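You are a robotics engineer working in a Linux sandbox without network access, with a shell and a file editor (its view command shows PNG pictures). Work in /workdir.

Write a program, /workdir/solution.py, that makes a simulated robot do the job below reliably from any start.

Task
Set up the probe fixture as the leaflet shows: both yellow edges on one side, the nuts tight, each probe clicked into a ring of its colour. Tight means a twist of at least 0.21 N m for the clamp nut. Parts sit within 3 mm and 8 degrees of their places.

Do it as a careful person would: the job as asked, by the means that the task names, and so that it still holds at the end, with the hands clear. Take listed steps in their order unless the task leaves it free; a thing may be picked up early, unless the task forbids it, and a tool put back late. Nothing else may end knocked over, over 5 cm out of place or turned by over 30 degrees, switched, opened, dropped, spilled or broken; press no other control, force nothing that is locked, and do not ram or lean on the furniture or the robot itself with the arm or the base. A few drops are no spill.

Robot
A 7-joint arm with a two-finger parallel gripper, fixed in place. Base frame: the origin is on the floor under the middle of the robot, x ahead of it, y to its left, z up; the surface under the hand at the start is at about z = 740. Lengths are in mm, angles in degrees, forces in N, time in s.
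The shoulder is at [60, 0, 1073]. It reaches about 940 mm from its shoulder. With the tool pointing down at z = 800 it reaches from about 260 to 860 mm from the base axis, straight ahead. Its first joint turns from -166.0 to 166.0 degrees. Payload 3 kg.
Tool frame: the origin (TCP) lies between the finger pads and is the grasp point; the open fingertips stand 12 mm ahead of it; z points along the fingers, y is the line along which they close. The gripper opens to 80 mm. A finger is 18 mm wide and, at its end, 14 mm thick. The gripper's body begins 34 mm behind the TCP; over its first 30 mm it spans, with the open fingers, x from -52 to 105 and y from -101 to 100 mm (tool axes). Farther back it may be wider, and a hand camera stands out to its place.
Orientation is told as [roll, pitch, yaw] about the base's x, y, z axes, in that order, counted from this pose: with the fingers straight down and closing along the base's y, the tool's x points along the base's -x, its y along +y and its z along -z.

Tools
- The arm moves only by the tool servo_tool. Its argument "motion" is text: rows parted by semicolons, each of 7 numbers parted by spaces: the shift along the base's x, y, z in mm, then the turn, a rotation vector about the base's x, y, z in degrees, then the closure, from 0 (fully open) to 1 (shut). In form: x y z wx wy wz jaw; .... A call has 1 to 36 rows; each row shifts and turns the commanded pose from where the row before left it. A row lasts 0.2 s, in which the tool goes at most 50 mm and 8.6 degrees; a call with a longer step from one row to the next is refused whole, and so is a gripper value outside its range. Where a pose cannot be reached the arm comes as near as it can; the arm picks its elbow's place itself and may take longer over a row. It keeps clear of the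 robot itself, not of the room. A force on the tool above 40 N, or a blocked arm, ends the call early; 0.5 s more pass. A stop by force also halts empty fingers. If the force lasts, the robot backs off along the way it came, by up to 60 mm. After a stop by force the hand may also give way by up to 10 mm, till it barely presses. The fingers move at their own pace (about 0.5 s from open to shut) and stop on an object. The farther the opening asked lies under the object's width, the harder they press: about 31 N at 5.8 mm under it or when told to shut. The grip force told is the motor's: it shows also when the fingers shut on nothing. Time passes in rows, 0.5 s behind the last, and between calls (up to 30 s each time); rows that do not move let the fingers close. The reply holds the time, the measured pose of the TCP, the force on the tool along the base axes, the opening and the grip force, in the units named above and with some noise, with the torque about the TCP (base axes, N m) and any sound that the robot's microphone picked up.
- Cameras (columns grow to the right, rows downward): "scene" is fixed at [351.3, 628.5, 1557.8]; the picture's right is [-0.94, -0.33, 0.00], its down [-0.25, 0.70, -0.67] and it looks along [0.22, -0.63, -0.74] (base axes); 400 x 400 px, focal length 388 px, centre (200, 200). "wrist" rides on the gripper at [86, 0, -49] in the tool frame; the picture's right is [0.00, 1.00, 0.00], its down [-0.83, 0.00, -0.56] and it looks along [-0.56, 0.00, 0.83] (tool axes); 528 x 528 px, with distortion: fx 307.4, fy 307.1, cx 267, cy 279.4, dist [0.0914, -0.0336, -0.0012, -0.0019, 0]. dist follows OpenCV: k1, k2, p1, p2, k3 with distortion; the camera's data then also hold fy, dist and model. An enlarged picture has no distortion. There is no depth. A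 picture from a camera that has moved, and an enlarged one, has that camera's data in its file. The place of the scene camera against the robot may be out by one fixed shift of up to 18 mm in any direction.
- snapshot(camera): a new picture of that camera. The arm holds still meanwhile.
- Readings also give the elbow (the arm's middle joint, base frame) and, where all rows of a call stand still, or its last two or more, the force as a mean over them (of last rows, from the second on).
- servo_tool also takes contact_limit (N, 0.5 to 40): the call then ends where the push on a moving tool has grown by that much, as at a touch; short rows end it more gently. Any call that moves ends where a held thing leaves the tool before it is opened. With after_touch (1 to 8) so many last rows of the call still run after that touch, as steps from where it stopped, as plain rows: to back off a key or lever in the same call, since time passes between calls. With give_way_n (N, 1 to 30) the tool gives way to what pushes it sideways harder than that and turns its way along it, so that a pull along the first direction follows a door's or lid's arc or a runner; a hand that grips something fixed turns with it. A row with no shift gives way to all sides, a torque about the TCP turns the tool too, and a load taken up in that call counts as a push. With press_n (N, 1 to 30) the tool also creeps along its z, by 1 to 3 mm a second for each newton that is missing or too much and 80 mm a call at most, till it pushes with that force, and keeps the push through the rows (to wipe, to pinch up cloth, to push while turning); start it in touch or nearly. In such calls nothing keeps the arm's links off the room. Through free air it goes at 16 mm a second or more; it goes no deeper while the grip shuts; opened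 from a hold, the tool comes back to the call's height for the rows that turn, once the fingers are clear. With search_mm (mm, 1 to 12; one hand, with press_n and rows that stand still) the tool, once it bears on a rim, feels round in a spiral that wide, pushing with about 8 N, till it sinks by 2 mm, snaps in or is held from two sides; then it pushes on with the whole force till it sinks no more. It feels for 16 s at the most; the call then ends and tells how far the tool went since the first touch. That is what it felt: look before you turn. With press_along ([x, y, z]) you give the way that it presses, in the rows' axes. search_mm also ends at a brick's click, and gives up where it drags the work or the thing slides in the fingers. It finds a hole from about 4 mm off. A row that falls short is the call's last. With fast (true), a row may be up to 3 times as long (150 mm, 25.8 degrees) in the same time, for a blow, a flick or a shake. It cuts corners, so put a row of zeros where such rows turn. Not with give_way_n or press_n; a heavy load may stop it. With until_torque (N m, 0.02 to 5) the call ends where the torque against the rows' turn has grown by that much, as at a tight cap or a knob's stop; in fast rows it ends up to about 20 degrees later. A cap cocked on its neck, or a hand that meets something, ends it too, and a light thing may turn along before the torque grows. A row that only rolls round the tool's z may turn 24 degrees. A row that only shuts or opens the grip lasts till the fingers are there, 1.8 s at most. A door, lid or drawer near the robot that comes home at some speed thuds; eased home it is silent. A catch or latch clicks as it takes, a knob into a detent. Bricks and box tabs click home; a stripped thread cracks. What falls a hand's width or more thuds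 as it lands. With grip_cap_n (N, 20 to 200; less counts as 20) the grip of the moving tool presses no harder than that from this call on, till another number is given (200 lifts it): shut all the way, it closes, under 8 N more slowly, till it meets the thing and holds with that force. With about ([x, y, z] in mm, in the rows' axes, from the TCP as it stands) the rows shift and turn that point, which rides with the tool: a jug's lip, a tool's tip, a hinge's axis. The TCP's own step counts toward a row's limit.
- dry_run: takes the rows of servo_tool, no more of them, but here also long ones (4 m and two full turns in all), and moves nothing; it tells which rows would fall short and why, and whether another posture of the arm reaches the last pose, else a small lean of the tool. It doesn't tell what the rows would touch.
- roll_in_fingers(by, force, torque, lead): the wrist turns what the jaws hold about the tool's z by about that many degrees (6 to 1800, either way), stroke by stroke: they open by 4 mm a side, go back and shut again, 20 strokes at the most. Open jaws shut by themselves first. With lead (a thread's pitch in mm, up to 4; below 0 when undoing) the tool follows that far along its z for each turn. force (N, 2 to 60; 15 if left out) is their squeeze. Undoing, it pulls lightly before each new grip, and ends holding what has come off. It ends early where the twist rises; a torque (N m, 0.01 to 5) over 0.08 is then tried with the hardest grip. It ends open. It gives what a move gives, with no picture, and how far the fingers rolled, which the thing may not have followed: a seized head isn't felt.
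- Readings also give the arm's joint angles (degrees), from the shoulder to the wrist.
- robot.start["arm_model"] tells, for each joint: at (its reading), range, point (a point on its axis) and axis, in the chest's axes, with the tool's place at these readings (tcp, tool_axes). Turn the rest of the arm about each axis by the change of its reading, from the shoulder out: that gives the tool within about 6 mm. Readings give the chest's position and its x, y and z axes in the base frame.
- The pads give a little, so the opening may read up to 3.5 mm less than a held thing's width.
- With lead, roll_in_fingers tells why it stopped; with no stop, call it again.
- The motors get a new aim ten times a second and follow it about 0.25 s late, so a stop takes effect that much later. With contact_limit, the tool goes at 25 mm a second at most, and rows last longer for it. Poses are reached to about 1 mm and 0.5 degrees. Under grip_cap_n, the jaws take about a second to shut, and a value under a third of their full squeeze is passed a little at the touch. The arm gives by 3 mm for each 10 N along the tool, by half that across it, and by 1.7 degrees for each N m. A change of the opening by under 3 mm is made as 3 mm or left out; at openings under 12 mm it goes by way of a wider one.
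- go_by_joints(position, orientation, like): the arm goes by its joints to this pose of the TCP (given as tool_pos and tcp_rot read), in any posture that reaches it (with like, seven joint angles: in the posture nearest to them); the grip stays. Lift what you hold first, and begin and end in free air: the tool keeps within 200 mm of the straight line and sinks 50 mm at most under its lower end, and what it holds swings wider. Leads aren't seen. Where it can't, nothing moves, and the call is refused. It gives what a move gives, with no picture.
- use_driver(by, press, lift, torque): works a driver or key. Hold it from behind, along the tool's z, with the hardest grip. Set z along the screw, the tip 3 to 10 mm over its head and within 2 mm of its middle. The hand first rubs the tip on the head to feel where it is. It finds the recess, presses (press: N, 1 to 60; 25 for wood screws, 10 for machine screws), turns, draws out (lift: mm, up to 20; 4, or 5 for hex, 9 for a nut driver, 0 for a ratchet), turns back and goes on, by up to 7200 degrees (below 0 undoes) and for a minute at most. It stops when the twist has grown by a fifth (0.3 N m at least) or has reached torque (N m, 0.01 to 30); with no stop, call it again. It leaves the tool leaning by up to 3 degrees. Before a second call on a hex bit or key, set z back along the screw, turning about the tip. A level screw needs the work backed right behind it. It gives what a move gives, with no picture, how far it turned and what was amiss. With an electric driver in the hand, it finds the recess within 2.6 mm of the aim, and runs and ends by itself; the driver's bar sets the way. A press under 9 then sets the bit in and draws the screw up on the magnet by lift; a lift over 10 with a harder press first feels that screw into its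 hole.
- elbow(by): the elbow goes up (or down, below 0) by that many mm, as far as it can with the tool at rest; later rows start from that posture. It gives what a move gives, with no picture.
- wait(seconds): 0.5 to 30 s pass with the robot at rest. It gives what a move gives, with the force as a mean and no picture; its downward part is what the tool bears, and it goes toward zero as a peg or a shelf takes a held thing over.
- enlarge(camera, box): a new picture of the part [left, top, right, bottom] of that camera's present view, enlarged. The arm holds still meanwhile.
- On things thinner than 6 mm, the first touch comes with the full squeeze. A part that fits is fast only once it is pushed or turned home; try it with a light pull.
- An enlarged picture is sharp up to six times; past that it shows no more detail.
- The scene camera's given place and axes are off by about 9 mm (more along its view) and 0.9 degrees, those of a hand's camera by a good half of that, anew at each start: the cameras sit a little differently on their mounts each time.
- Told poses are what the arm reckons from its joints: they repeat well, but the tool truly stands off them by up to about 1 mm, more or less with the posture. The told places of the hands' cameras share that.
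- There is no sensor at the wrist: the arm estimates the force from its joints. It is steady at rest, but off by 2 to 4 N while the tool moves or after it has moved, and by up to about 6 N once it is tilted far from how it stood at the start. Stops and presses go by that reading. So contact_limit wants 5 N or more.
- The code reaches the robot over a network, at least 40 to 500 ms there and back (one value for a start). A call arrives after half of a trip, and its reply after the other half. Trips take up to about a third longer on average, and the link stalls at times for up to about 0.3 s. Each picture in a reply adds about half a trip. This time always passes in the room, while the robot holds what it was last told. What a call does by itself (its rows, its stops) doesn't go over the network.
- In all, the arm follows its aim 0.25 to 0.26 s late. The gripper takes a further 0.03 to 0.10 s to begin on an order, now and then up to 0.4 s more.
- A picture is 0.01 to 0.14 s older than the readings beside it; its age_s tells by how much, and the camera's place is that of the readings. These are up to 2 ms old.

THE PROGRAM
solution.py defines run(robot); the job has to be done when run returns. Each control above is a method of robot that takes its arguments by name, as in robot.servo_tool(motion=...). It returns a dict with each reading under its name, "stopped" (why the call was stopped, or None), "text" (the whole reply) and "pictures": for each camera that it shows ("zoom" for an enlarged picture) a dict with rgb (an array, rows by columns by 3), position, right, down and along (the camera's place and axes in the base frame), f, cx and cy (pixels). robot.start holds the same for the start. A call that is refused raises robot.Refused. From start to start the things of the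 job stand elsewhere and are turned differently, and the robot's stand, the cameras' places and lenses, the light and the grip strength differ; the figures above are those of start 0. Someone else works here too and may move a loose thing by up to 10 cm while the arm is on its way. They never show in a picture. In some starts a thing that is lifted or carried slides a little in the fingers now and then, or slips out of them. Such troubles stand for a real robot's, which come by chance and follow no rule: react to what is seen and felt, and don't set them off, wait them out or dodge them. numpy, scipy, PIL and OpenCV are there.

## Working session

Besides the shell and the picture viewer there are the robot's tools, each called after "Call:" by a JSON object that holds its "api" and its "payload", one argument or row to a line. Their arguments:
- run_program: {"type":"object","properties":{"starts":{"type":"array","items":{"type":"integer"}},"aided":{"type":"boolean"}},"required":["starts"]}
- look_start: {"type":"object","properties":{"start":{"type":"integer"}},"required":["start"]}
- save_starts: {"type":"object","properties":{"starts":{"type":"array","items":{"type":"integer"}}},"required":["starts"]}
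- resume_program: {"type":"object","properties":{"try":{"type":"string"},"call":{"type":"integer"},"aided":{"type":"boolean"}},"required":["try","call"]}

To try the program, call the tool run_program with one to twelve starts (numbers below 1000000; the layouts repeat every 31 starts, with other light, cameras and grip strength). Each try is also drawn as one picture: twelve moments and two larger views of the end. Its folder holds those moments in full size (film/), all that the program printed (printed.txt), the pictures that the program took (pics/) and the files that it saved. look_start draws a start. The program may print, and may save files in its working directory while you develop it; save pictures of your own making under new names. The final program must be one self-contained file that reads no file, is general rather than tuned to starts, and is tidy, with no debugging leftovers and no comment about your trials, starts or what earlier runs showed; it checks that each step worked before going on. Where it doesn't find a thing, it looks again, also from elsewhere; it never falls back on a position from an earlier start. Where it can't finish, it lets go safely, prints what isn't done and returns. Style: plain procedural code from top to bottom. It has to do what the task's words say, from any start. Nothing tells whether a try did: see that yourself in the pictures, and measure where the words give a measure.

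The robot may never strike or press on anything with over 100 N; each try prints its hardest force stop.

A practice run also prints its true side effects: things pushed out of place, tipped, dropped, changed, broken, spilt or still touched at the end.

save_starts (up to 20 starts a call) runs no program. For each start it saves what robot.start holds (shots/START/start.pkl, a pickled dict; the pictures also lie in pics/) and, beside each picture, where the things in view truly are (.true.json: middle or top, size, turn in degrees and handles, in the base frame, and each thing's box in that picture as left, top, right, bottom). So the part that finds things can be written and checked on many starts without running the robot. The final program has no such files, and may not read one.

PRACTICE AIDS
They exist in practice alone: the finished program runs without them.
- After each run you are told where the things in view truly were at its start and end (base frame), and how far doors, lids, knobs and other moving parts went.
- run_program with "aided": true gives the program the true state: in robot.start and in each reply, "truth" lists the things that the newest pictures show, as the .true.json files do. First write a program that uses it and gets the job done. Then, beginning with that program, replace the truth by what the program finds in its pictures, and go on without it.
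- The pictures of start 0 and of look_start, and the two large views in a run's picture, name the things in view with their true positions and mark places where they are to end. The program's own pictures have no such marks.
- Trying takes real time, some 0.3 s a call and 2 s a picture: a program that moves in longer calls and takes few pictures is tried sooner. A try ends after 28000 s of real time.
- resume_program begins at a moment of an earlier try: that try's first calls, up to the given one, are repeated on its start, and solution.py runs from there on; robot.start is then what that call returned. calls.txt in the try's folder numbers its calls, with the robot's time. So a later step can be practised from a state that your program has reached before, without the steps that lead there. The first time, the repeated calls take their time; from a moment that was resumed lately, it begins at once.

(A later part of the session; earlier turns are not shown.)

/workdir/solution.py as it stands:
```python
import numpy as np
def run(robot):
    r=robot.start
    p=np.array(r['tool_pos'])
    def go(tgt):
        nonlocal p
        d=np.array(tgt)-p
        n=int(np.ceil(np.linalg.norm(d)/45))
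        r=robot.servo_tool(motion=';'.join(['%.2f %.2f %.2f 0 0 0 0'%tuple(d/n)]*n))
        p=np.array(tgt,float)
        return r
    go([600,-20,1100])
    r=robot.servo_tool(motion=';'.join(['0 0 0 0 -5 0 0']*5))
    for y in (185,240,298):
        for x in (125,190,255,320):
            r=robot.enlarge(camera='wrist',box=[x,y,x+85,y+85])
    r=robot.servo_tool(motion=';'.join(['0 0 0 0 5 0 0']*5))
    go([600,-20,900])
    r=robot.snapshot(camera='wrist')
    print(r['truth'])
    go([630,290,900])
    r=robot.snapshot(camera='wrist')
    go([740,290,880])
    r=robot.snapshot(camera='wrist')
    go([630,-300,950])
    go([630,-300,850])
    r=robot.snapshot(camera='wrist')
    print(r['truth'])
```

View /workdir/l0.png

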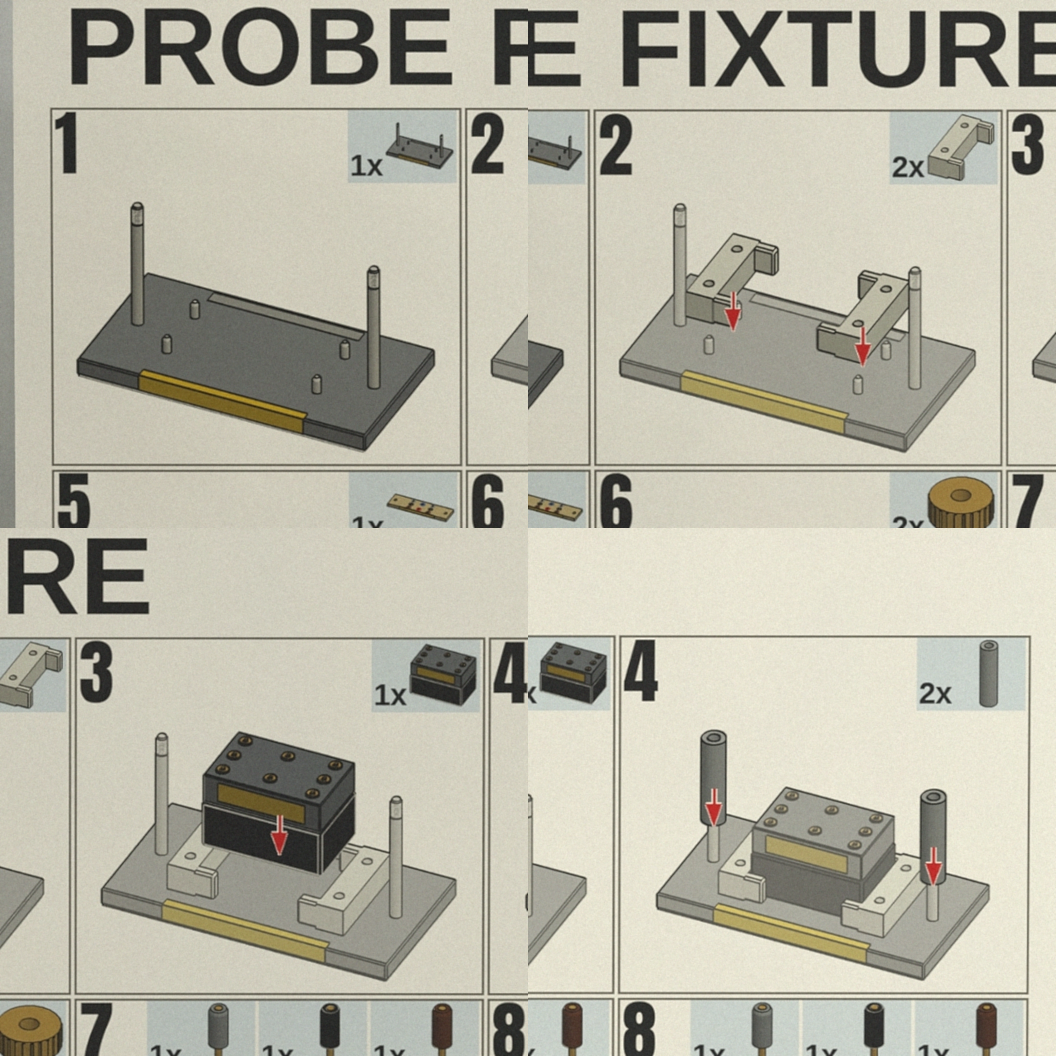

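View /workdir/l1.png

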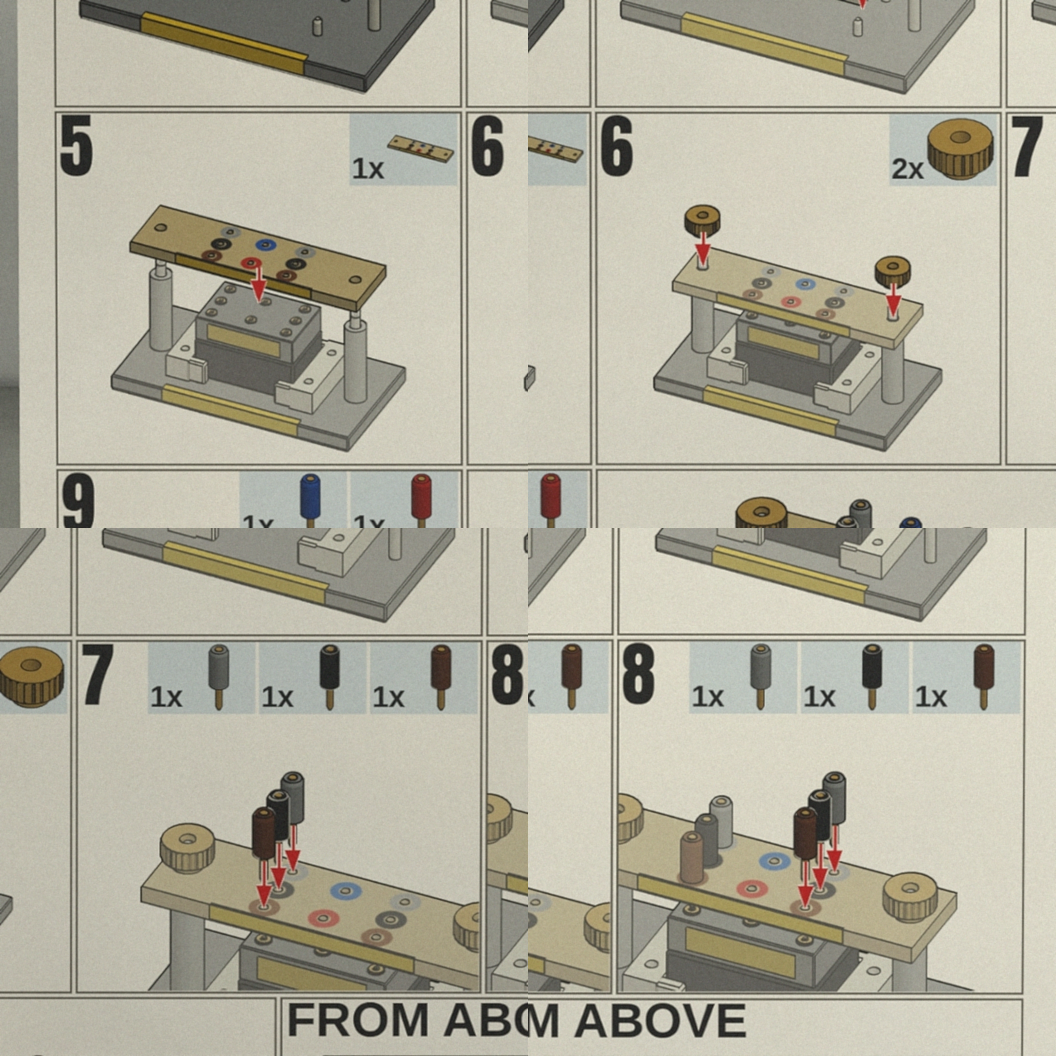

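View /workdir/l2.png

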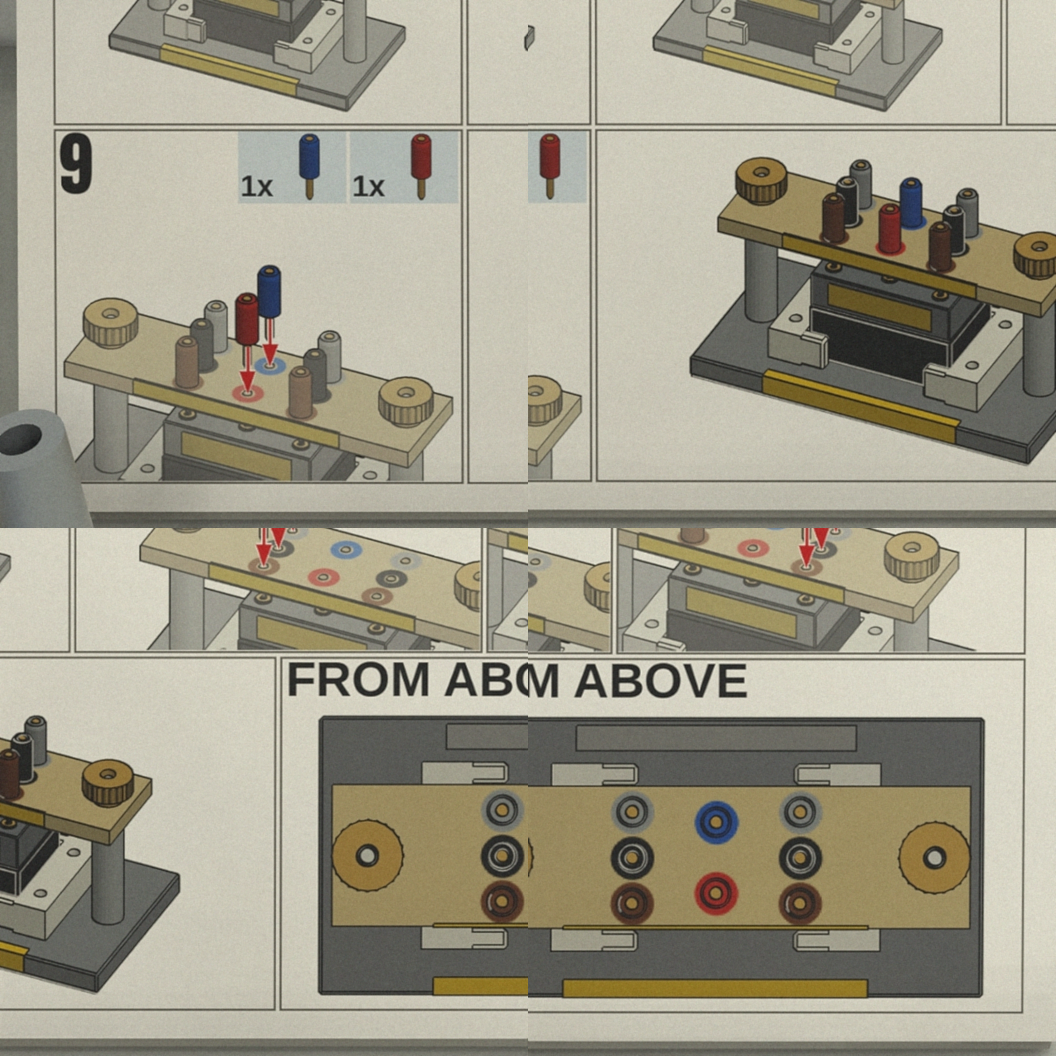

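```bash
cd /workdir; python -c "
from PIL import Image
import glob
f=sorted(glob.glob('runs/004_start0/pics/0[12]*wrist.png'))
ims=[Image.open(x).resize((792,792),Image.LANCZOS) for x in f]
s=792
W=Image.new('RGB',(s*2,s*2))
for i in range(4): W.paste(ims[i],(s*(i%2),s*(i//2)))
W.save(f'l0.png')
"
python - <<'E'
import json,pickle
for i in range(31):
    th={}
    for c in ('scene','wrist'):
        for t in json.load(open(f'/workdir/shots/{i}/pics/000_{c}.true.json'))['things']:
            th[(t['name'],tuple(t['centre']))]=t
    print(i, len(th))
    print('   '+'; '.join(f"{t['name'].replace(' probe','').replace('clamp ','').replace('nest ','').replace(' tube','')} {int(t['centre'][0])},{int(t['centre'][1])},{int(t['centre'][2])} y{int(t['yaw'])} t{t['tilt']}" for k,t in sorted(th.items()) if not t['name'].endswith(' probe')))
E
```

```text
0 16
   nut 671,-239,756 y159 t0; nut 731,-201,753 y25 t90; master unit 631,218,777 y1 t0; jaw 476,248,750 y28 t0; jaw 602,363,758 y-69 t0; probe plate 767,297,765 y-87 t0; spacer 512,393,775 y112 t0; spacer 794,156,775 y150 t0
1 16
   nut 736,-295,756 y-11 t0; nut 793,-403,756 y146 t0; master unit 618,102,775 y-94 t9; jaw 510,224,756 y-62 t10; jaw 607,303,758 y147 t0; probe plate 755,235,765 y-90 t0; spacer 514,411,748 y-127 t90; spacer 696,345,783 y2 t0
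2 16
   nut 762,-211,756 y23 t0; nut 776,-333,756 y-178 t0; master unit 620,344,777 y171 t0; jaw 481,350,750 y135 t0; jaw 531,438,758 y120 t0; probe plate 755,385,765 y-90 t0; spacer 694,429,783 y-24 t0; spacer 810,369,775 y-169 t0
3 16
   nut 721,-156,749 y-80 t7; nut 749,-247,756 y131 t0; master unit 640,248,777 y-35 t0; jaw 499,300,755 y140 t7; jaw 576,419,758 y-90 t0; probe plate 752,348,765 y-87 t0; spacer 663,417,783 y-106 t0; spacer 767,81,775 y-127 t0
4 16
   nut 674,444,756 y-151 t0; nut 787,400,756 y74 t0; master unit 268,674,777 y-70 t0; jaw 110,774,758 y-46 t0; jaw 159,727,758 y-40 t0; probe plate 286,847,765 y-43 t0; spacer 204,852,783 y-119 t0; spacer 357,721,775 y46 t0
5 16
   nut 686,-268,756 y26 t0; nut 764,-447,756 y34 t0; master unit 617,146,777 y144 t0; jaw 476,244,750 y-14 t0; jaw 596,256,758 y11 t0; probe plate 755,235,765 y-90 t0; spacer 698,324,783 y111 t0; spacer 779,105,775 y74 t0
6 16
   nut 689,-325,756 y64 t0; nut 800,-243,748 y92 t0; master unit 670,130,777 y-104 t0; jaw 511,200,756 y176 t24; jaw 568,290,758 y-60 t0; probe plate 755,235,765 y-90 t0; spacer 665,320,783 y90 t0; spacer 672,234,783 y126 t0
7 16
   nut 693,-272,756 y-80 t0; nut 783,-353,756 y-82 t0; fixture base 620,-25,794 y-90 t0; master unit 615,213,777 y-2 t0; jaw 504,242,755 y30 t10; jaw 534,334,758 y74 t0; probe plate 755,285,765 y-90 t0; spacer 639,451,748 y-4 t90; spacer 693,204,783 y175 t0
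8 16
   nut 675,-250,756 y54 t0; nut 790,-322,756 y128 t0; master unit 624,175,777 y100 t0; jaw 491,258,750 y-172 t0; jaw 591,318,758 y-1 t0; probe plate 755,285,765 y-90 t0; spacer 523,395,783 y-135 t0; spacer 671,329,783 y-134 t0
9 16
   nut 295,-827,756 y145 t0; nut 333,-672,756 y-62 t0; master unit 654,-237,777 y-139 t0; jaw 603,-120,757 y24 t10; jaw 705,-119,758 y-138 t0; probe plate 771,-297,765 y-135 t0; spacer 839,-183,775 y31 t0; spacer 874,-271,775 y127 t0
10 16
   nut 695,249,756 y145 t0; nut 841,206,756 y-9 t0; master unit 402,540,774 y48 t11; jaw 197,581,755 y-151 t19; jaw 273,621,758 y-42 t0; probe plate 403,735,765 y-45 t0; spacer 229,744,775 y64 t0; spacer 395,638,783 y64 t0
11 16
   nut 776,-288,756 y-122 t0; nut 779,-391,756 y179 t0; master unit 615,263,777 y-2 t0; jaw 507,322,756 y-169 t25; jaw 532,417,758 y83 t0; probe plate 755,335,765 y-90 t0; spacer 686,419,783 y-35 t0; spacer 750,464,775 y-149 t0
12 16
   nut 659,528,753 y-136 t90; nut 799,284,749 y142 t7; master unit 247,699,777 y46 t0; jaw 57,733,757 y-39 t11; jaw 163,729,758 y-39 t0; probe plate 286,851,765 y-42 t0; spacer 163,840,783 y138 t0; spacer 207,836,783 y32 t0
13 16
   nut 716,-57,752 y-130 t57; nut 822,-227,753 y-78 t90; master unit 658,331,777 y-21 t0; jaw 492,402,754 y157 t16; jaw 534,486,758 y106 t0; probe plate 755,435,765 y-90 t0; spacer 670,550,783 y-67 t0; spacer 701,460,783 y-145 t0
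14 16
   nut 779,-215,756 y42 t0; nut 797,-106,756 y172 t0; master unit 668,411,777 y1 t0; jaw 474,452,750 y45 t0; jaw 580,474,758 y-15 t0; probe plate 755,435,765 y-90 t0; spacer 649,565,775 y173 t0; spacer 681,513,783 y41 t0
15 16
   nut 721,-262,756 y-46 t0; nut 785,-466,751 y5 t32; fixture base 620,-25,794 y-90 t0; master unit 657,211,777 y-96 t0; jaw 558,374,758 y-16 t0; jaw 593,295,758 y-87 t0; probe plate 766,285,765 y-90 t0; spacer 657,302,783 y134 t0; spacer 744,443,748 y178 t90
16 16
   nut 678,-452,756 y57 t0; nut 774,-450,756 y-144 t0; master unit 617,160,777 y-2 t0; jaw 473,235,750 y18 t0; jaw 593,258,758 y0 t0; probe plate 757,233,765 y-90 t0; spacer 569,349,783 y13 t0; spacer 667,262,783 y-77 t0
17 16
   nut 742,-230,756 y57 t0; nut 808,-238,748 y-151 t0; master unit 660,235,774 y-7 t10; jaw 527,379,758 y107 t12; jaw 540,472,758 y-154 t0; probe plate 763,375,765 y-90 t0; spacer 660,367,783 y-157 t0; spacer 681,450,783 y-39 t0
18 16
   nut 730,400,756 y96 t0; nut 811,220,756 y-170 t0; master unit 333,655,777 y30 t0; jaw 200,675,758 y-41 t0; jaw 224,565,755 y-130 t20; probe plate 369,762,765 y-38 t0; spacer 132,718,775 y59 t0; spacer 226,737,783 y-71 t0
19 16
   nut 762,305,756 y177 t0; nut 787,360,756 y-124 t0; fixture base 421,527,794 y-45 t0; master unit 293,665,776 y-53 t9; jaw 51,705,754 y-116 t16; jaw 174,691,758 y13 t0; probe plate 280,847,765 y-42 t0; spacer 89,788,783 y-112 t0
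20 16
   nut 657,-156,752 y-63 t50; nut 749,-296,756 y175 t0; master unit 641,277,777 y119 t0; jaw 473,407,750 y68 t0; jaw 485,297,750 y-145 t0; probe plate 764,381,765 y-90 t0; spacer 627,410,783 y-102 t0; spacer 635,373,783 y-156 t0
21 16
   nut 745,-366,751 y173 t32; nut 758,-222,756 y1 t0; master unit 637,291,777 y-58 t0; jaw 496,482,754 y-131 t7; jaw 511,356,757 y-53 t11; probe plate 755,385,765 y-90 t0; spacer 697,437,783 y-64 t0; spacer 843,322,748 y-83 t90
22 16
   nut 753,462,749 y-32 t7; nut 786,315,756 y-166 t0; master unit 301,703,777 y49 t0; jaw 111,774,758 y-41 t0; jaw 137,687,758 y4 t0; probe plate 311,837,765 y-51 t0; spacer 251,737,783 y36 t0; spacer 269,793,783 y-124 t0
23 16
   nut 775,-254,756 y74 t0; nut 784,-382,756 y88 t0; master unit 637,236,777 y-52 t0; jaw 490,319,755 y167 t18; jaw 570,340,758 y-95 t0; probe plate 740,306,765 y-98 t0; spacer 620,382,783 y-19 t0; spacer 688,335,783 y-24 t0
24 16
   nut 786,-217,756 y-30 t0; nut 794,-415,756 y127 t0; master unit 615,213,777 y-2 t0; jaw 472,370,750 y43 t0; jaw 570,279,758 y92 t0; probe plate 755,285,765 y-90 t0; spacer 650,390,783 y-31 t0; spacer 654,276,783 y-165 t0
25 16
   nut 559,-393,756 y112 t0; nut 797,-297,756 y-113 t0; master unit 664,235,777 y96 t0; jaw 480,316,750 y161 t0; jaw 589,360,758 y-86 t0; probe plate 763,351,765 y-89 t0; spacer 633,319,783 y-95 t0; spacer 701,335,783 y27 t0
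26 16
   nut 774,265,756 y-11 t0; nut 827,359,756 y-149 t0; master unit 388,588,777 y28 t0; jaw 211,555,754 y4 t7; jaw 306,613,758 y-49 t0; probe plate 403,735,765 y-45 t0; spacer 145,600,748 y-45 t90; spacer 222,784,748 y-136 t90
27 16
   nut 675,370,756 y-86 t0; nut 791,363,756 y4 t0; master unit 348,656,777 y-173 t0; jaw 125,644,754 y159 t7; jaw 197,595,755 y-137 t19; probe plate 368,770,765 y-47 t0; spacer 175,739,783 y-177 t0; spacer 319,738,783 y165 t0
28 16
   nut 681,-243,753 y1 t90; nut 772,-513,752 y-111 t51; master unit 615,163,777 y-2 t0; jaw 499,314,755 y97 t8; jaw 503,211,756 y-118 t8; probe plate 755,235,765 y-90 t0; spacer 605,399,748 y-8 t90; spacer 685,120,783 y20 t0
29 16
   nut 714,463,756 y-24 t0; nut 779,349,756 y-159 t0; master unit 329,703,777 y138 t0; jaw 104,640,750 y71 t0; jaw 141,766,758 y-50 t0; probe plate 321,827,765 y-47 t0; spacer 252,755,783 y128 t0; spacer 297,767,783 y-47 t0
30 16
   nut 683,-348,756 y77 t0; nut 741,-532,756 y-161 t0; master unit 625,103,777 y-12 t0; jaw 481,236,750 y169 t0; jaw 500,143,755 y161 t20; probe plate 755,185,765 y-90 t0; spacer 648,175,783 y-119 t0; spacer 658,234,783 y-160 t0
```

View /workdir/l0.png

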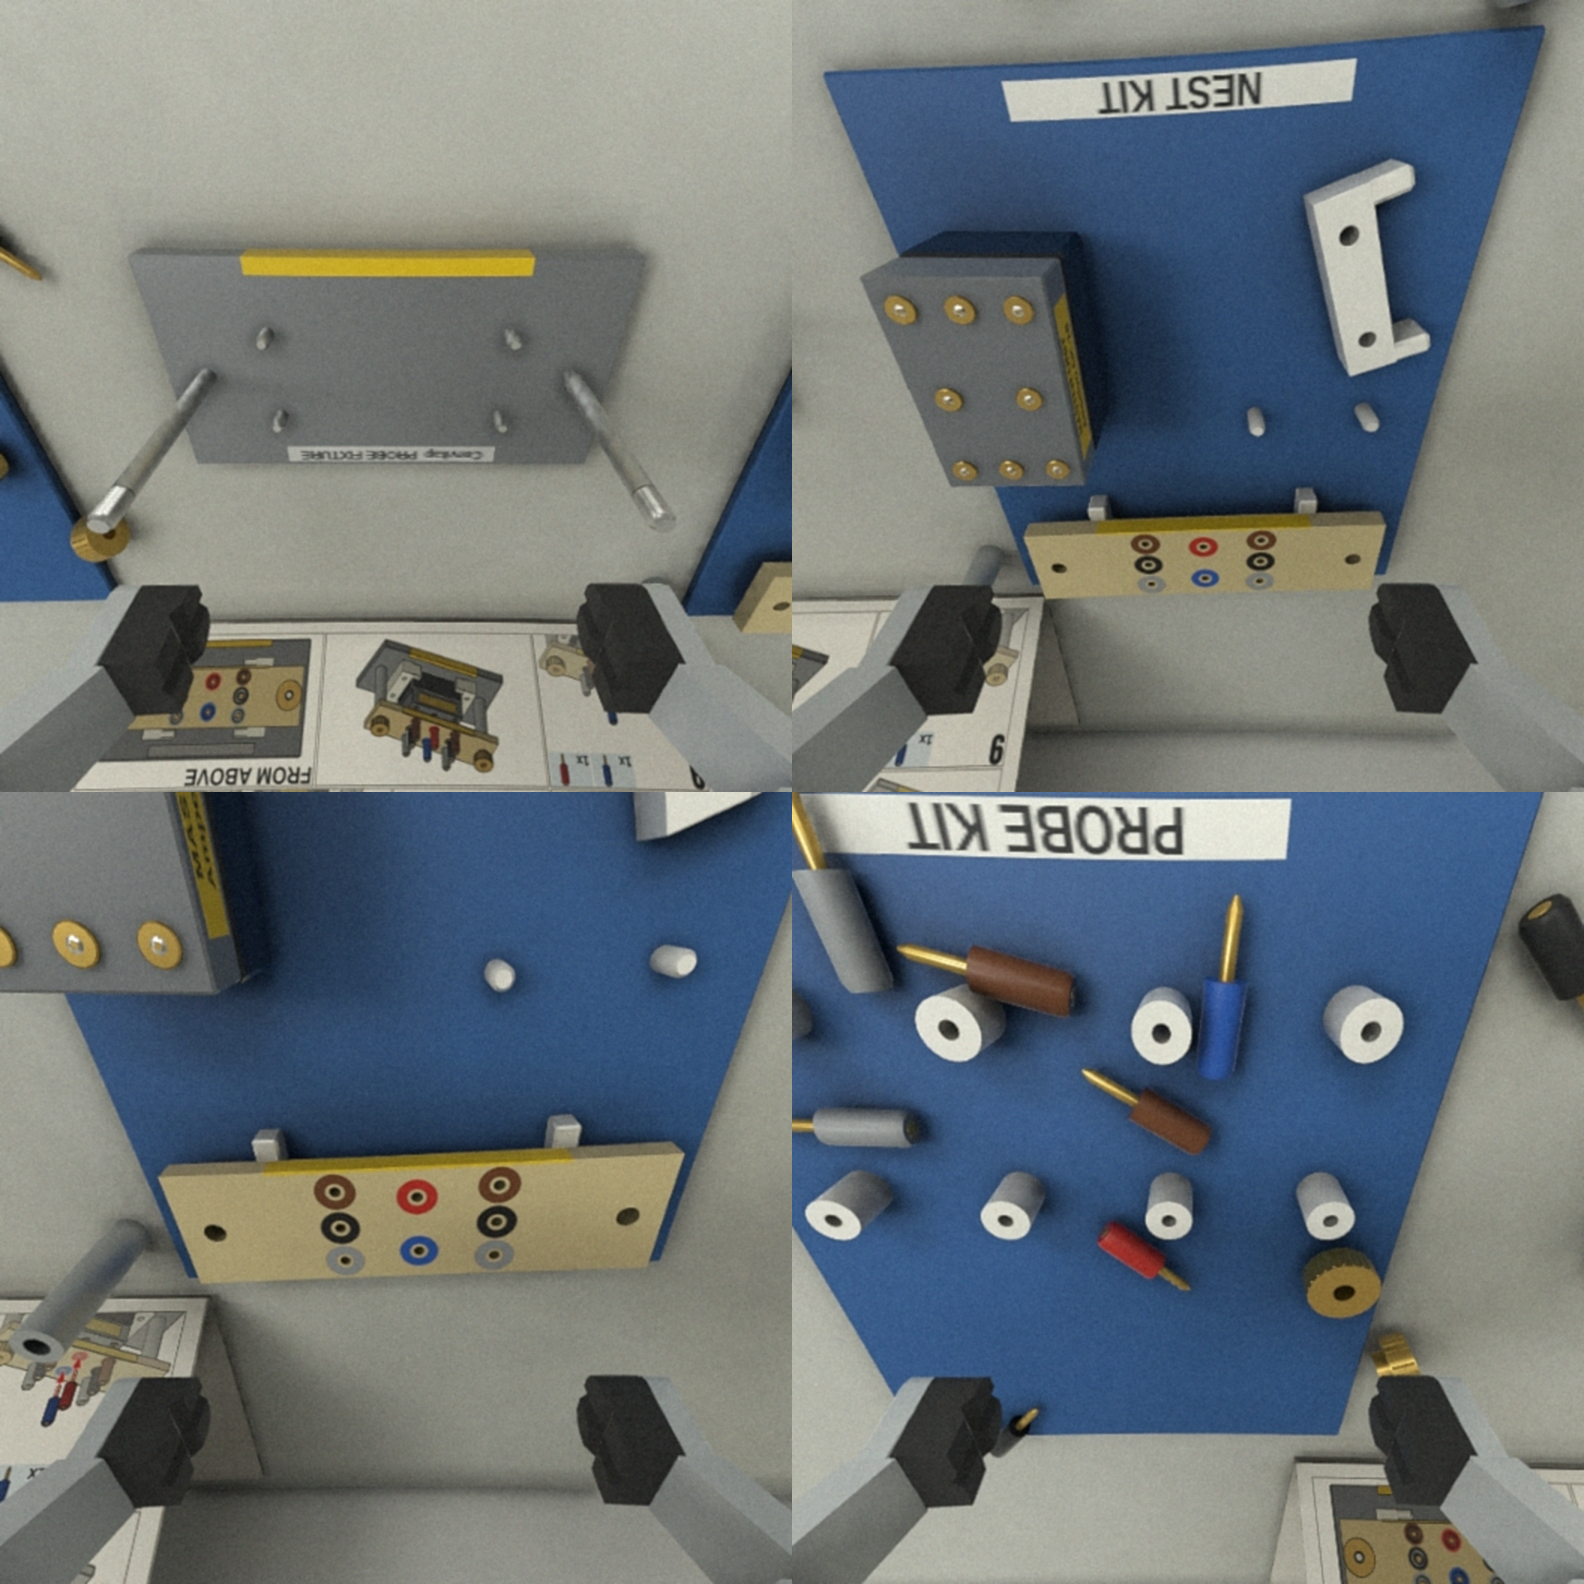

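```bash
mkdir -p /workdir/dev; cd /workdir; cat > dev/mini.py <<'E'
import numpy as np, cv2, pickle
from scipy.spatial.transform import Rotation as Rot
R0=np.diag([-1.,1,-1])
def rot_of(r): return Rot.from_euler('xyz',r['tcp_rot'],degrees=True).as_matrix()@R0
def rv(v): return Rot.from_rotvec(v,degrees=True).as_matrix()
def ori(yaw=0,pitch=0,roll=0): return Rot.from_euler('xyz',[roll,pitch,yaw],degrees=True).as_matrix()@R0
class A: pass
S=A()
def init(robot):
    S.robot=robot; S.r=robot.start; S.jaw=0; S.pics=[]
def go(p,R=None,jaw=None,step=45,turn=8,**kw):
    p0=np.array(S.r['tool_pos']); Ra=rot_of(S.r)
    if R is None: R=Ra
    if jaw is not None: S.jaw=jaw
    d=np.array(p,float)-p0; w=Rot.from_matrix(R@Ra.T).as_rotvec(degrees=True)
    n=max(1,int(np.ceil(max(np.linalg.norm(d)/step,np.linalg.norm(w)/turn))))
    S.r=S.robot.servo_tool(motion=';'.join(['%.3f %.3f %.3f %.4f %.4f %.4f %.4f'%(*(d/n),*(w/n),S.jaw)]*n),**kw)
    return S.r
def snap(box=None,cam='wrist'):
    r=S.robot.snapshot(camera=cam) if box is None else S.robot.enlarge(camera=cam,box=[int(b) for b in box])
    pic=list(r['pictures'].values())[0]
    if 'tool_pos' in r: S.r=r
    pic=dict(pic); pic['tool_pos']=S.r['tool_pos']; pic['tcp_rot']=S.r['tcp_rot']; pic['width']=S.r['gripper_width']; pic['joints']=S.r['joint angles']
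    S.pics.append(pic)
    return pic
def proj(pic,P):
    d=np.array(P,float)-pic['position']
    z=d@pic['along']
    return np.array([pic['cx']+pic['f']*(d@pic['right'])/z,pic['cy']+pic['f']*(d@pic['down'])/z])
def save(): pickle.dump(S.pics,open('pics.pkl','wb'))
def brief(r): return ' '.join(f"{k}={r[k]}" for k in ('t','tool_pos','tcp_rot','contact_force','gripper_width','finger_force','stopped'))
E
cat dev/mini.py > solution.py; cat >> solution.py <<'E'
def run(robot):
    init(robot)
    sc=robot.start['pictures']['scene']
    P=sc['position']+sc['along']*600
    go(P,ori(0))
    print(S.r['text'])
    y=sc['along']; z=-sc['right']; x=np.cross(y,z)
    for R in (np.c_[x,y,z],np.c_[-x,-y,z],np.c_[y,-x,z],np.c_[-y,x,z]):
        if (Rot.from_matrix(R@rot_of(S.r).T).magnitude()>2.5): 
            print('skip'); 
        e=Rot.from_matrix(R@R0).as_euler('xyz',degrees=True)
        try:
            S.r=robot.go_by_joints(position=[float(v) for v in P],orientation=[float(v) for v in e])
        except robot.Refused as ex:
            print('refused',ex); continue
        print(S.r['text'])
        go(P,R,jaw=0.8)
        print(brief(S.r))
        u=proj(sc,P-z*70)
        snap([u[0]-90,u[1]-90,u[0]+90,u[1]+90],'scene')
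        u=proj(sc,P-z*25)
        snap([u[0]-34,u[1]-34,u[0]+34,u[1]+34],'scene')
    print(robot.enlarge(camera='wrist',box=[100,100,200,200]).keys())
    for i in range(3):
        S.r=robot.servo_tool(motion='0 0 0 0 0 0 0.8'); print(brief(S.r))
    save()
E
```

```text
(no output)
```

Call:
{"api": "run_program", "payload": {
  "starts": [0]
}}

```text
start 0: the program ran to its end; ended at 33 s after 21 calls; force stops 0; side effects: none; picture: runs/005_start0/film.png
truly, at the start (base frame, mm): nest jaw middle [602.0, 363.0, 758.0], turned -69.0 degrees; spacer tube middle [794.0, 156.0, 775.0], turned 150.0 degrees; nest jaw middle [476.0, 248.0, 750.0], turned 28.0 degrees; spacer tube middle [512.0, 393.0, 775.0], turned 112.0 degrees; master unit middle [631.0, 218.0, 777.0], turned 1.0 degrees; probe plate middle [767.0, 297.0, 765.0], turned -87.0 degrees; clamp nut middle [731.0, -201.0, 753.0], turned 25.0 degrees; clamp nut middle [671.0, -239.0, 756.0], turned 159.0 degrees; brown probe middle [598.0, -314.0, 754.0], turned -33.0 degrees; black probe middle [563.0, -189.0, 746.0], turned -43.0 degrees; grey probe middle [543.0, -389.0, 754.0], turned 94.0 degrees; brown probe middle [560.0, -355.0, 754.0], turned -14.0 degrees; black probe middle [783.0, -394.0, 754.0], turned 52.0 degrees; grey probe middle [606.0, -414.0, 754.0], turned -1.0 degrees; red probe middle [665.0, -317.0, 754.0], turned -43.0 degrees; blue probe middle [565.0, -290.0, 754.0], turned 84.0 degrees
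truly, at the end (base frame, mm): nest jaw middle [602.0, 363.0, 758.0], turned -69.0 degrees; spacer tube middle [794.0, 156.0, 775.0], turned 150.0 degrees; nest jaw middle [476.0, 248.0, 750.0], turned 28.0 degrees; spacer tube middle [512.0, 393.0, 775.0], turned 112.0 degrees; master unit middle [631.0, 218.0, 777.0], turned 1.0 degrees; probe plate middle [767.0, 297.0, 765.0], turned -87.0 degrees; clamp nut middle [731.0, -201.0, 753.0], turned 25.0 degrees; clamp nut middle [671.0, -239.0, 756.0], turned 159.0 degrees; red probe middle [665.0, -317.0, 754.0], turned -43.0 degrees; nest kit board middle [672.0, 292.0, 752.0], turned -87.0 degrees
 0.3, 2.2]
ft_torque: [-0.12, 0.63, -0.33]
gripper_width: 80.0
finger_force: 0.1
joint angles: [46.6, -24.9, -13.3, 156.9, -159.1, 46.1, 27.5]
elbow: [31.9, -57.0, 1392.8]
chest position: [-0.1, -0.0, 1073.2]
chest axes: [[1.0, 0.0, 0.0], [0.0, 1.0, 0.0], [0.0, 0.0, 1.0]]
t=10.0 tool_pos=[485.5, 248.9, 1112.9] tcp_rot=[-90.0, 42.3, 109.4] contact_force=[-1.7, 0.8, 1.6] gripper_width=16.1 finger_force=0.1 stopped=None
skip
t: 15.4
tool_pos: [485.8, 248.5, 1113.3]
tcp_rot: [90.0, -42.1, -70.5]
contact_force: [-1.9, 0.4, 0.7]
ft_torque: [-0.08, 0.43, -0.24]
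gripper_width: 16.1
finger_force: 0.0
joint angles: [19.4, -24.8, 14.6, 155.8, -160.2, 42.1, -140.8]
elbow: [-3.0, -0.2, 1393.0]
chest position: [-0.1, -0.0, 1073.2]
chest axes: [[1.0, 0.0, 0.0], [0.0, 1.0, 0.0], [0.0, 0.0, 1.0]]
t=16.3 tool_pos=[485.4, 249.5, 1113.1] tcp_rot=[90.0, -42.0, -70.5] contact_force=[-2.6, -0.3, 1.2] gripper_width=16.1 finger_force=0.1 stopped=None
t: 23.1
tool_pos: [485.1, 249.1, 1113.1]
tcp_rot: [-89.8, -47.9, 109.3]
contact_force: [-2.2, 0.4, 1.2]
ft_torque: [0.11, 0.33, -0.28]
gripper_width: 16.1
finger_force: 0.0
joint angles: [88.6, -43.7, -57.7, 159.4, -160.0, 56.2, 89.0]
elbow: [125.0, -188.0, 1332.0]
chest position: [-0.1, -0.0, 1073.2]
chest axes: [[1.0, 0.0, 0.0], [0.0, 1.0, 0.0], [0.0, 0.0, 1.0]]
t=24.0 tool_pos=[485.2, 249.0, 1113.0] tcp_rot=[-89.8, -47.8, 109.2] contact_force=[-2.2, 0.4, 1.2] gripper_width=16.1 finger_force=0.0 stopped=None
skip
t: 28.8
tool_pos: [484.8, 248.9, 1112.9]
tcp_rot: [89.9, 48.0, -70.5]
contact_force: [-2.4, 0.4, 2.0]
ft_torque: [0.1, 0.45, -0.1]
gripper_width: 16.1
finger_force: 0.0
joint angles: [25.3, -24.4, 8.6, 156.1, -159.8, 42.9, -53.4]
elbow: [4.1, -12.8, 1394.0]
chest position: [-0.1, -0.0, 1073.2]
chest axes: [[1.0, 0.0, 0.0], [0.0, 1.0, 0.0], [0.0, 0.0, 1.0]]
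t=29.7 tool_pos=[486.1, 248.2, 1112.9] tcp_rot=[89.9, 47.5, -70.5] contact_force=[-4.8, 0.5, 2.7] gripper_width=16.1 finger_force=0.0 stopped=None
dict_keys(['stopped', 'text', '5.43 times; it has an f, cx and cy of its own', 'pictures'])
t=31.5 tool_pos=[486.0, 248.3, 1112.9] tcp_rot=[89.9, 47.5, -70.5] contact_force=[-4.9, 0.5, 2.7] gripper_width=16.1 finger_force=0.0 stopped=None
t=32.4 tool_pos=[486.0, 248.3, 1112.9] tcp_rot=[89.9, 47.5, -70.5] contact_force=[-4.9, 0.5, 2.7] gripper_width=16.1 finger_force=0.1 stopped=None
t=33.3 tool_pos=[486.0, 248.3, 1112.9] tcp_rot=[89.9, 47.5, -70.5] contact_force=[-5.0, 0.5, 2.7] gripper_width=16.1 finger_force=0.1 stopped=None
```

```bash
cd /workdir; ls runs/005_start0; cat > dev/mont.py <<'E'
import sys,glob
from PIL import Image, ImageDraw
# usage: mont.py out cols size files...
out,cols,size=sys.argv[1],int(sys.argv[2]),int(sys.argv[3]); f=sys.argv[4:]
rows=(len(f)+cols-1)//cols
W=Image.new('RGB',(size*cols,size*rows))
for i,x in enumerate(f):
    im=Image.open(x).convert('RGB').resize((size,size),Image.LANCZOS)
    ImageDraw.Draw(im).text((3,3),'/'.join(x.split('/')[-3::2])[:-4],fill=(255,0,255))
    W.paste(im,(size*(i%cols),size*(i//cols)))
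W.save(out)
E
python dev/mont.py m.png 4 400 $(ls runs/005_start0/pics/*zoom.png | head -8)
```

```text
calls.txt
film
film.png
pics
pics.pkl
printed.txt
solution.py
```

View /workdir/m.png

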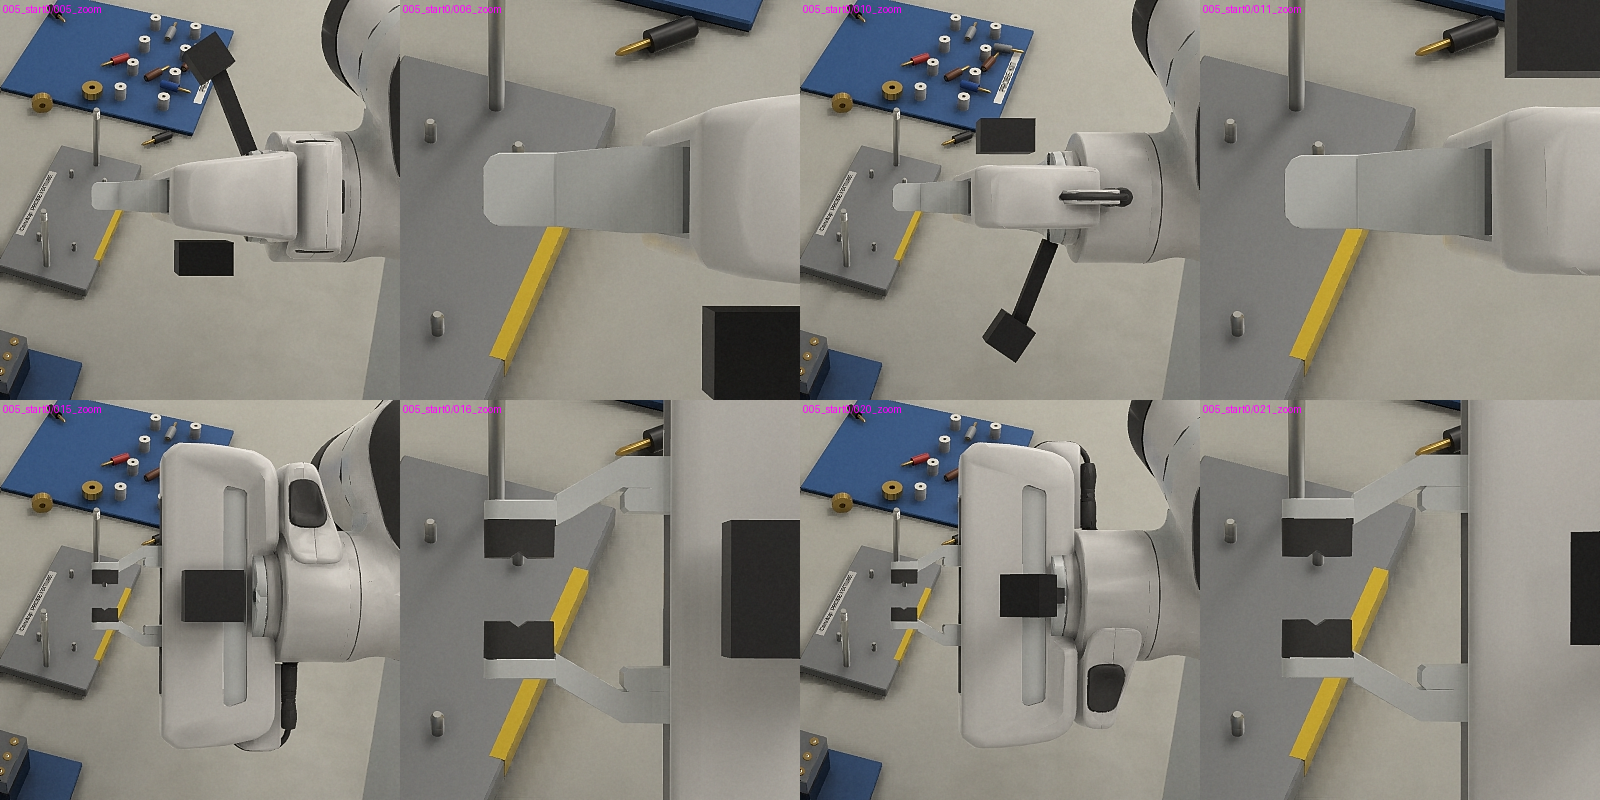

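```bash
cd /workdir; cat >> dev/mini.py <<'E'
CAM=np.array([86,0,-49.]); ALONG=np.array([-0.5628,0,0.8266])
def view(P,dist,yaw,pitch,half,off=12):
    R=ori(yaw,pitch)
    a=np.radians(34.25-off)
    ray=np.array([-np.sin(a),0,np.cos(a)])
    p=np.array(P,float)-R@(CAM+ray*dist)
    go(p,R)
    R=rot_of(S.r); c=np.array(S.r['tool_pos'])+R@CAM
    w=S.robot.start['pictures']['wrist']
    d=R.T@(np.array(P,float)-c)
    z=d@ALONG; u=w['cx']+w['f']*d[1]/z; v=w['cy']+w['f']*(d@[-0.8266,0,-0.5628])/z
    h=half/z*w['f']
    pic=snap([max(0,u-h),max(0,v-h),min(528,u+h),min(528,v+h)])
    pic['P']=P
    return pic
E
cat dev/mini.py > solution.py; cat >> solution.py <<'E'
def run(robot):
    init(robot)
    go([500,0,1050],ori(0))
    B=[620,-25,770]
    for yaw,pitch in [(0,20),(60,10),(110,0),(-60,10),(-100,0),(0,-15)]:
        view(B,300,yaw,pitch,125)
    for yaw,pitch in [(0,-20),(80,-20)]:
        view([620,-25-86,838],170,yaw,pitch,18)
        view([598,-25-52,758],230,yaw,pitch,18)
    for P,half in [([602,363,760],48),([631,218,785],65),([767,297,765],115),([512,393,780],48),([672,292,750],200)]:
        for yaw,pitch in [(25,10),(100,-15),(-50,-15)]:
            view(P,max(230,half*2.2),yaw,pitch,half)
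    go([500,0,1050],ori(0))
    for P,half in [([671,-239,756],24),([731,-201,753],24),([563,-189,746],30),([660,-320,750],190)]:
        for yaw,pitch in [(-20,15),(60,-15),(-90,-15)]:
            view(P,max(200,half*2.2),yaw,pitch,half)
    for jaw in (0,.5,.85,1):
        S.r=robot.servo_tool(motion='0 0 0 0 0 0 %f'%jaw)
        snap()
    save()
E
```

```text
(no output)
```

Call:
{"api": "run_program", "payload": {
  "starts": [0],
  "aided": true
}}

```text
start 0: the program ran to its end; ended at 141 s after 84 calls; force stops 0; side effects: none; picture: runs/006_start0/film.png
truly, at the start (base frame, mm): nest jaw middle [602.0, 363.0, 758.0], turned -69.0 degrees; spacer tube middle [794.0, 156.0, 775.0], turned 150.0 degrees; nest jaw middle [476.0, 248.0, 750.0], turned 28.0 degrees; spacer tube middle [512.0, 393.0, 775.0], turned 112.0 degrees; master unit middle [631.0, 218.0, 777.0], turned 1.0 degrees; probe plate middle [767.0, 297.0, 765.0], turned -87.0 degrees; clamp nut middle [731.0, -201.0, 753.0], turned 25.0 degrees; clamp nut middle [671.0, -239.0, 756.0], turned 159.0 degrees; brown probe middle [598.0, -314.0, 754.0], turned -33.0 degrees; black probe middle [563.0, -189.0, 746.0], turned -43.0 degrees; grey probe middle [543.0, -389.0, 754.0], turned 94.0 degrees; brown probe middle [560.0, -355.0, 754.0], turned -14.0 degrees; black probe middle [783.0, -394.0, 754.0], turned 52.0 degrees; grey probe middle [606.0, -414.0, 754.0], turned -1.0 degrees; red probe middle [665.0, -317.0, 754.0], turned -43.0 degrees; blue probe middle [565.0, -290.0, 754.0], turned 84.0 degrees
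truly, at the end (base frame, mm): nest jaw middle [602.0, 363.0, 758.0], turned -69.0 degrees; spacer tube middle [794.0, 156.0, 775.0], turned 150.0 degrees; nest jaw middle [476.0, 248.0, 750.0], turned 28.0 degrees; spacer tube middle [512.0, 393.0, 775.0], turned 112.0 degrees; master unit middle [631.0, 218.0, 777.0], turned 1.0 degrees; probe plate middle [767.0, 297.0, 765.0], turned -87.0 degrees; clamp nut middle [731.0, -201.0, 753.0], turned 25.0 degrees; clamp nut middle [671.0, -239.0, 756.0], turned 159.0 degrees; brown probe middle [598.0, -314.0, 754.0], turned -33.0 degrees; black probe middle [563.0, -189.0, 746.0], turned -43.0 degrees; grey probe middle [543.0, -389.0, 754.0], turned 94.0 degrees; brown probe middle [560.0, -355.0, 754.0], turned -14.0 degrees; black probe middle [783.0, -394.0, 754.0], turned 52.0 degrees; grey probe middle [606.0, -414.0, 754.0], turned -1.0 degrees; red probe middle [665.0, -317.0, 754.0], turned -43.0 degrees; blue probe middle [565.0, -290.0, 754.0], turned 84.0 degrees
```

```bash
cd /workdir; d=$(ls -d runs/* | tail -1); python dev/mont.py m.png 4 400 $(ls $d/pics/*zoom.png | sed -n 5,16p); python dev/mont.py m2.png 4 400 $(ls $d/pics/*zoom.png | sed -n '17,28p;29,32p')
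```

```text
(no output)
```

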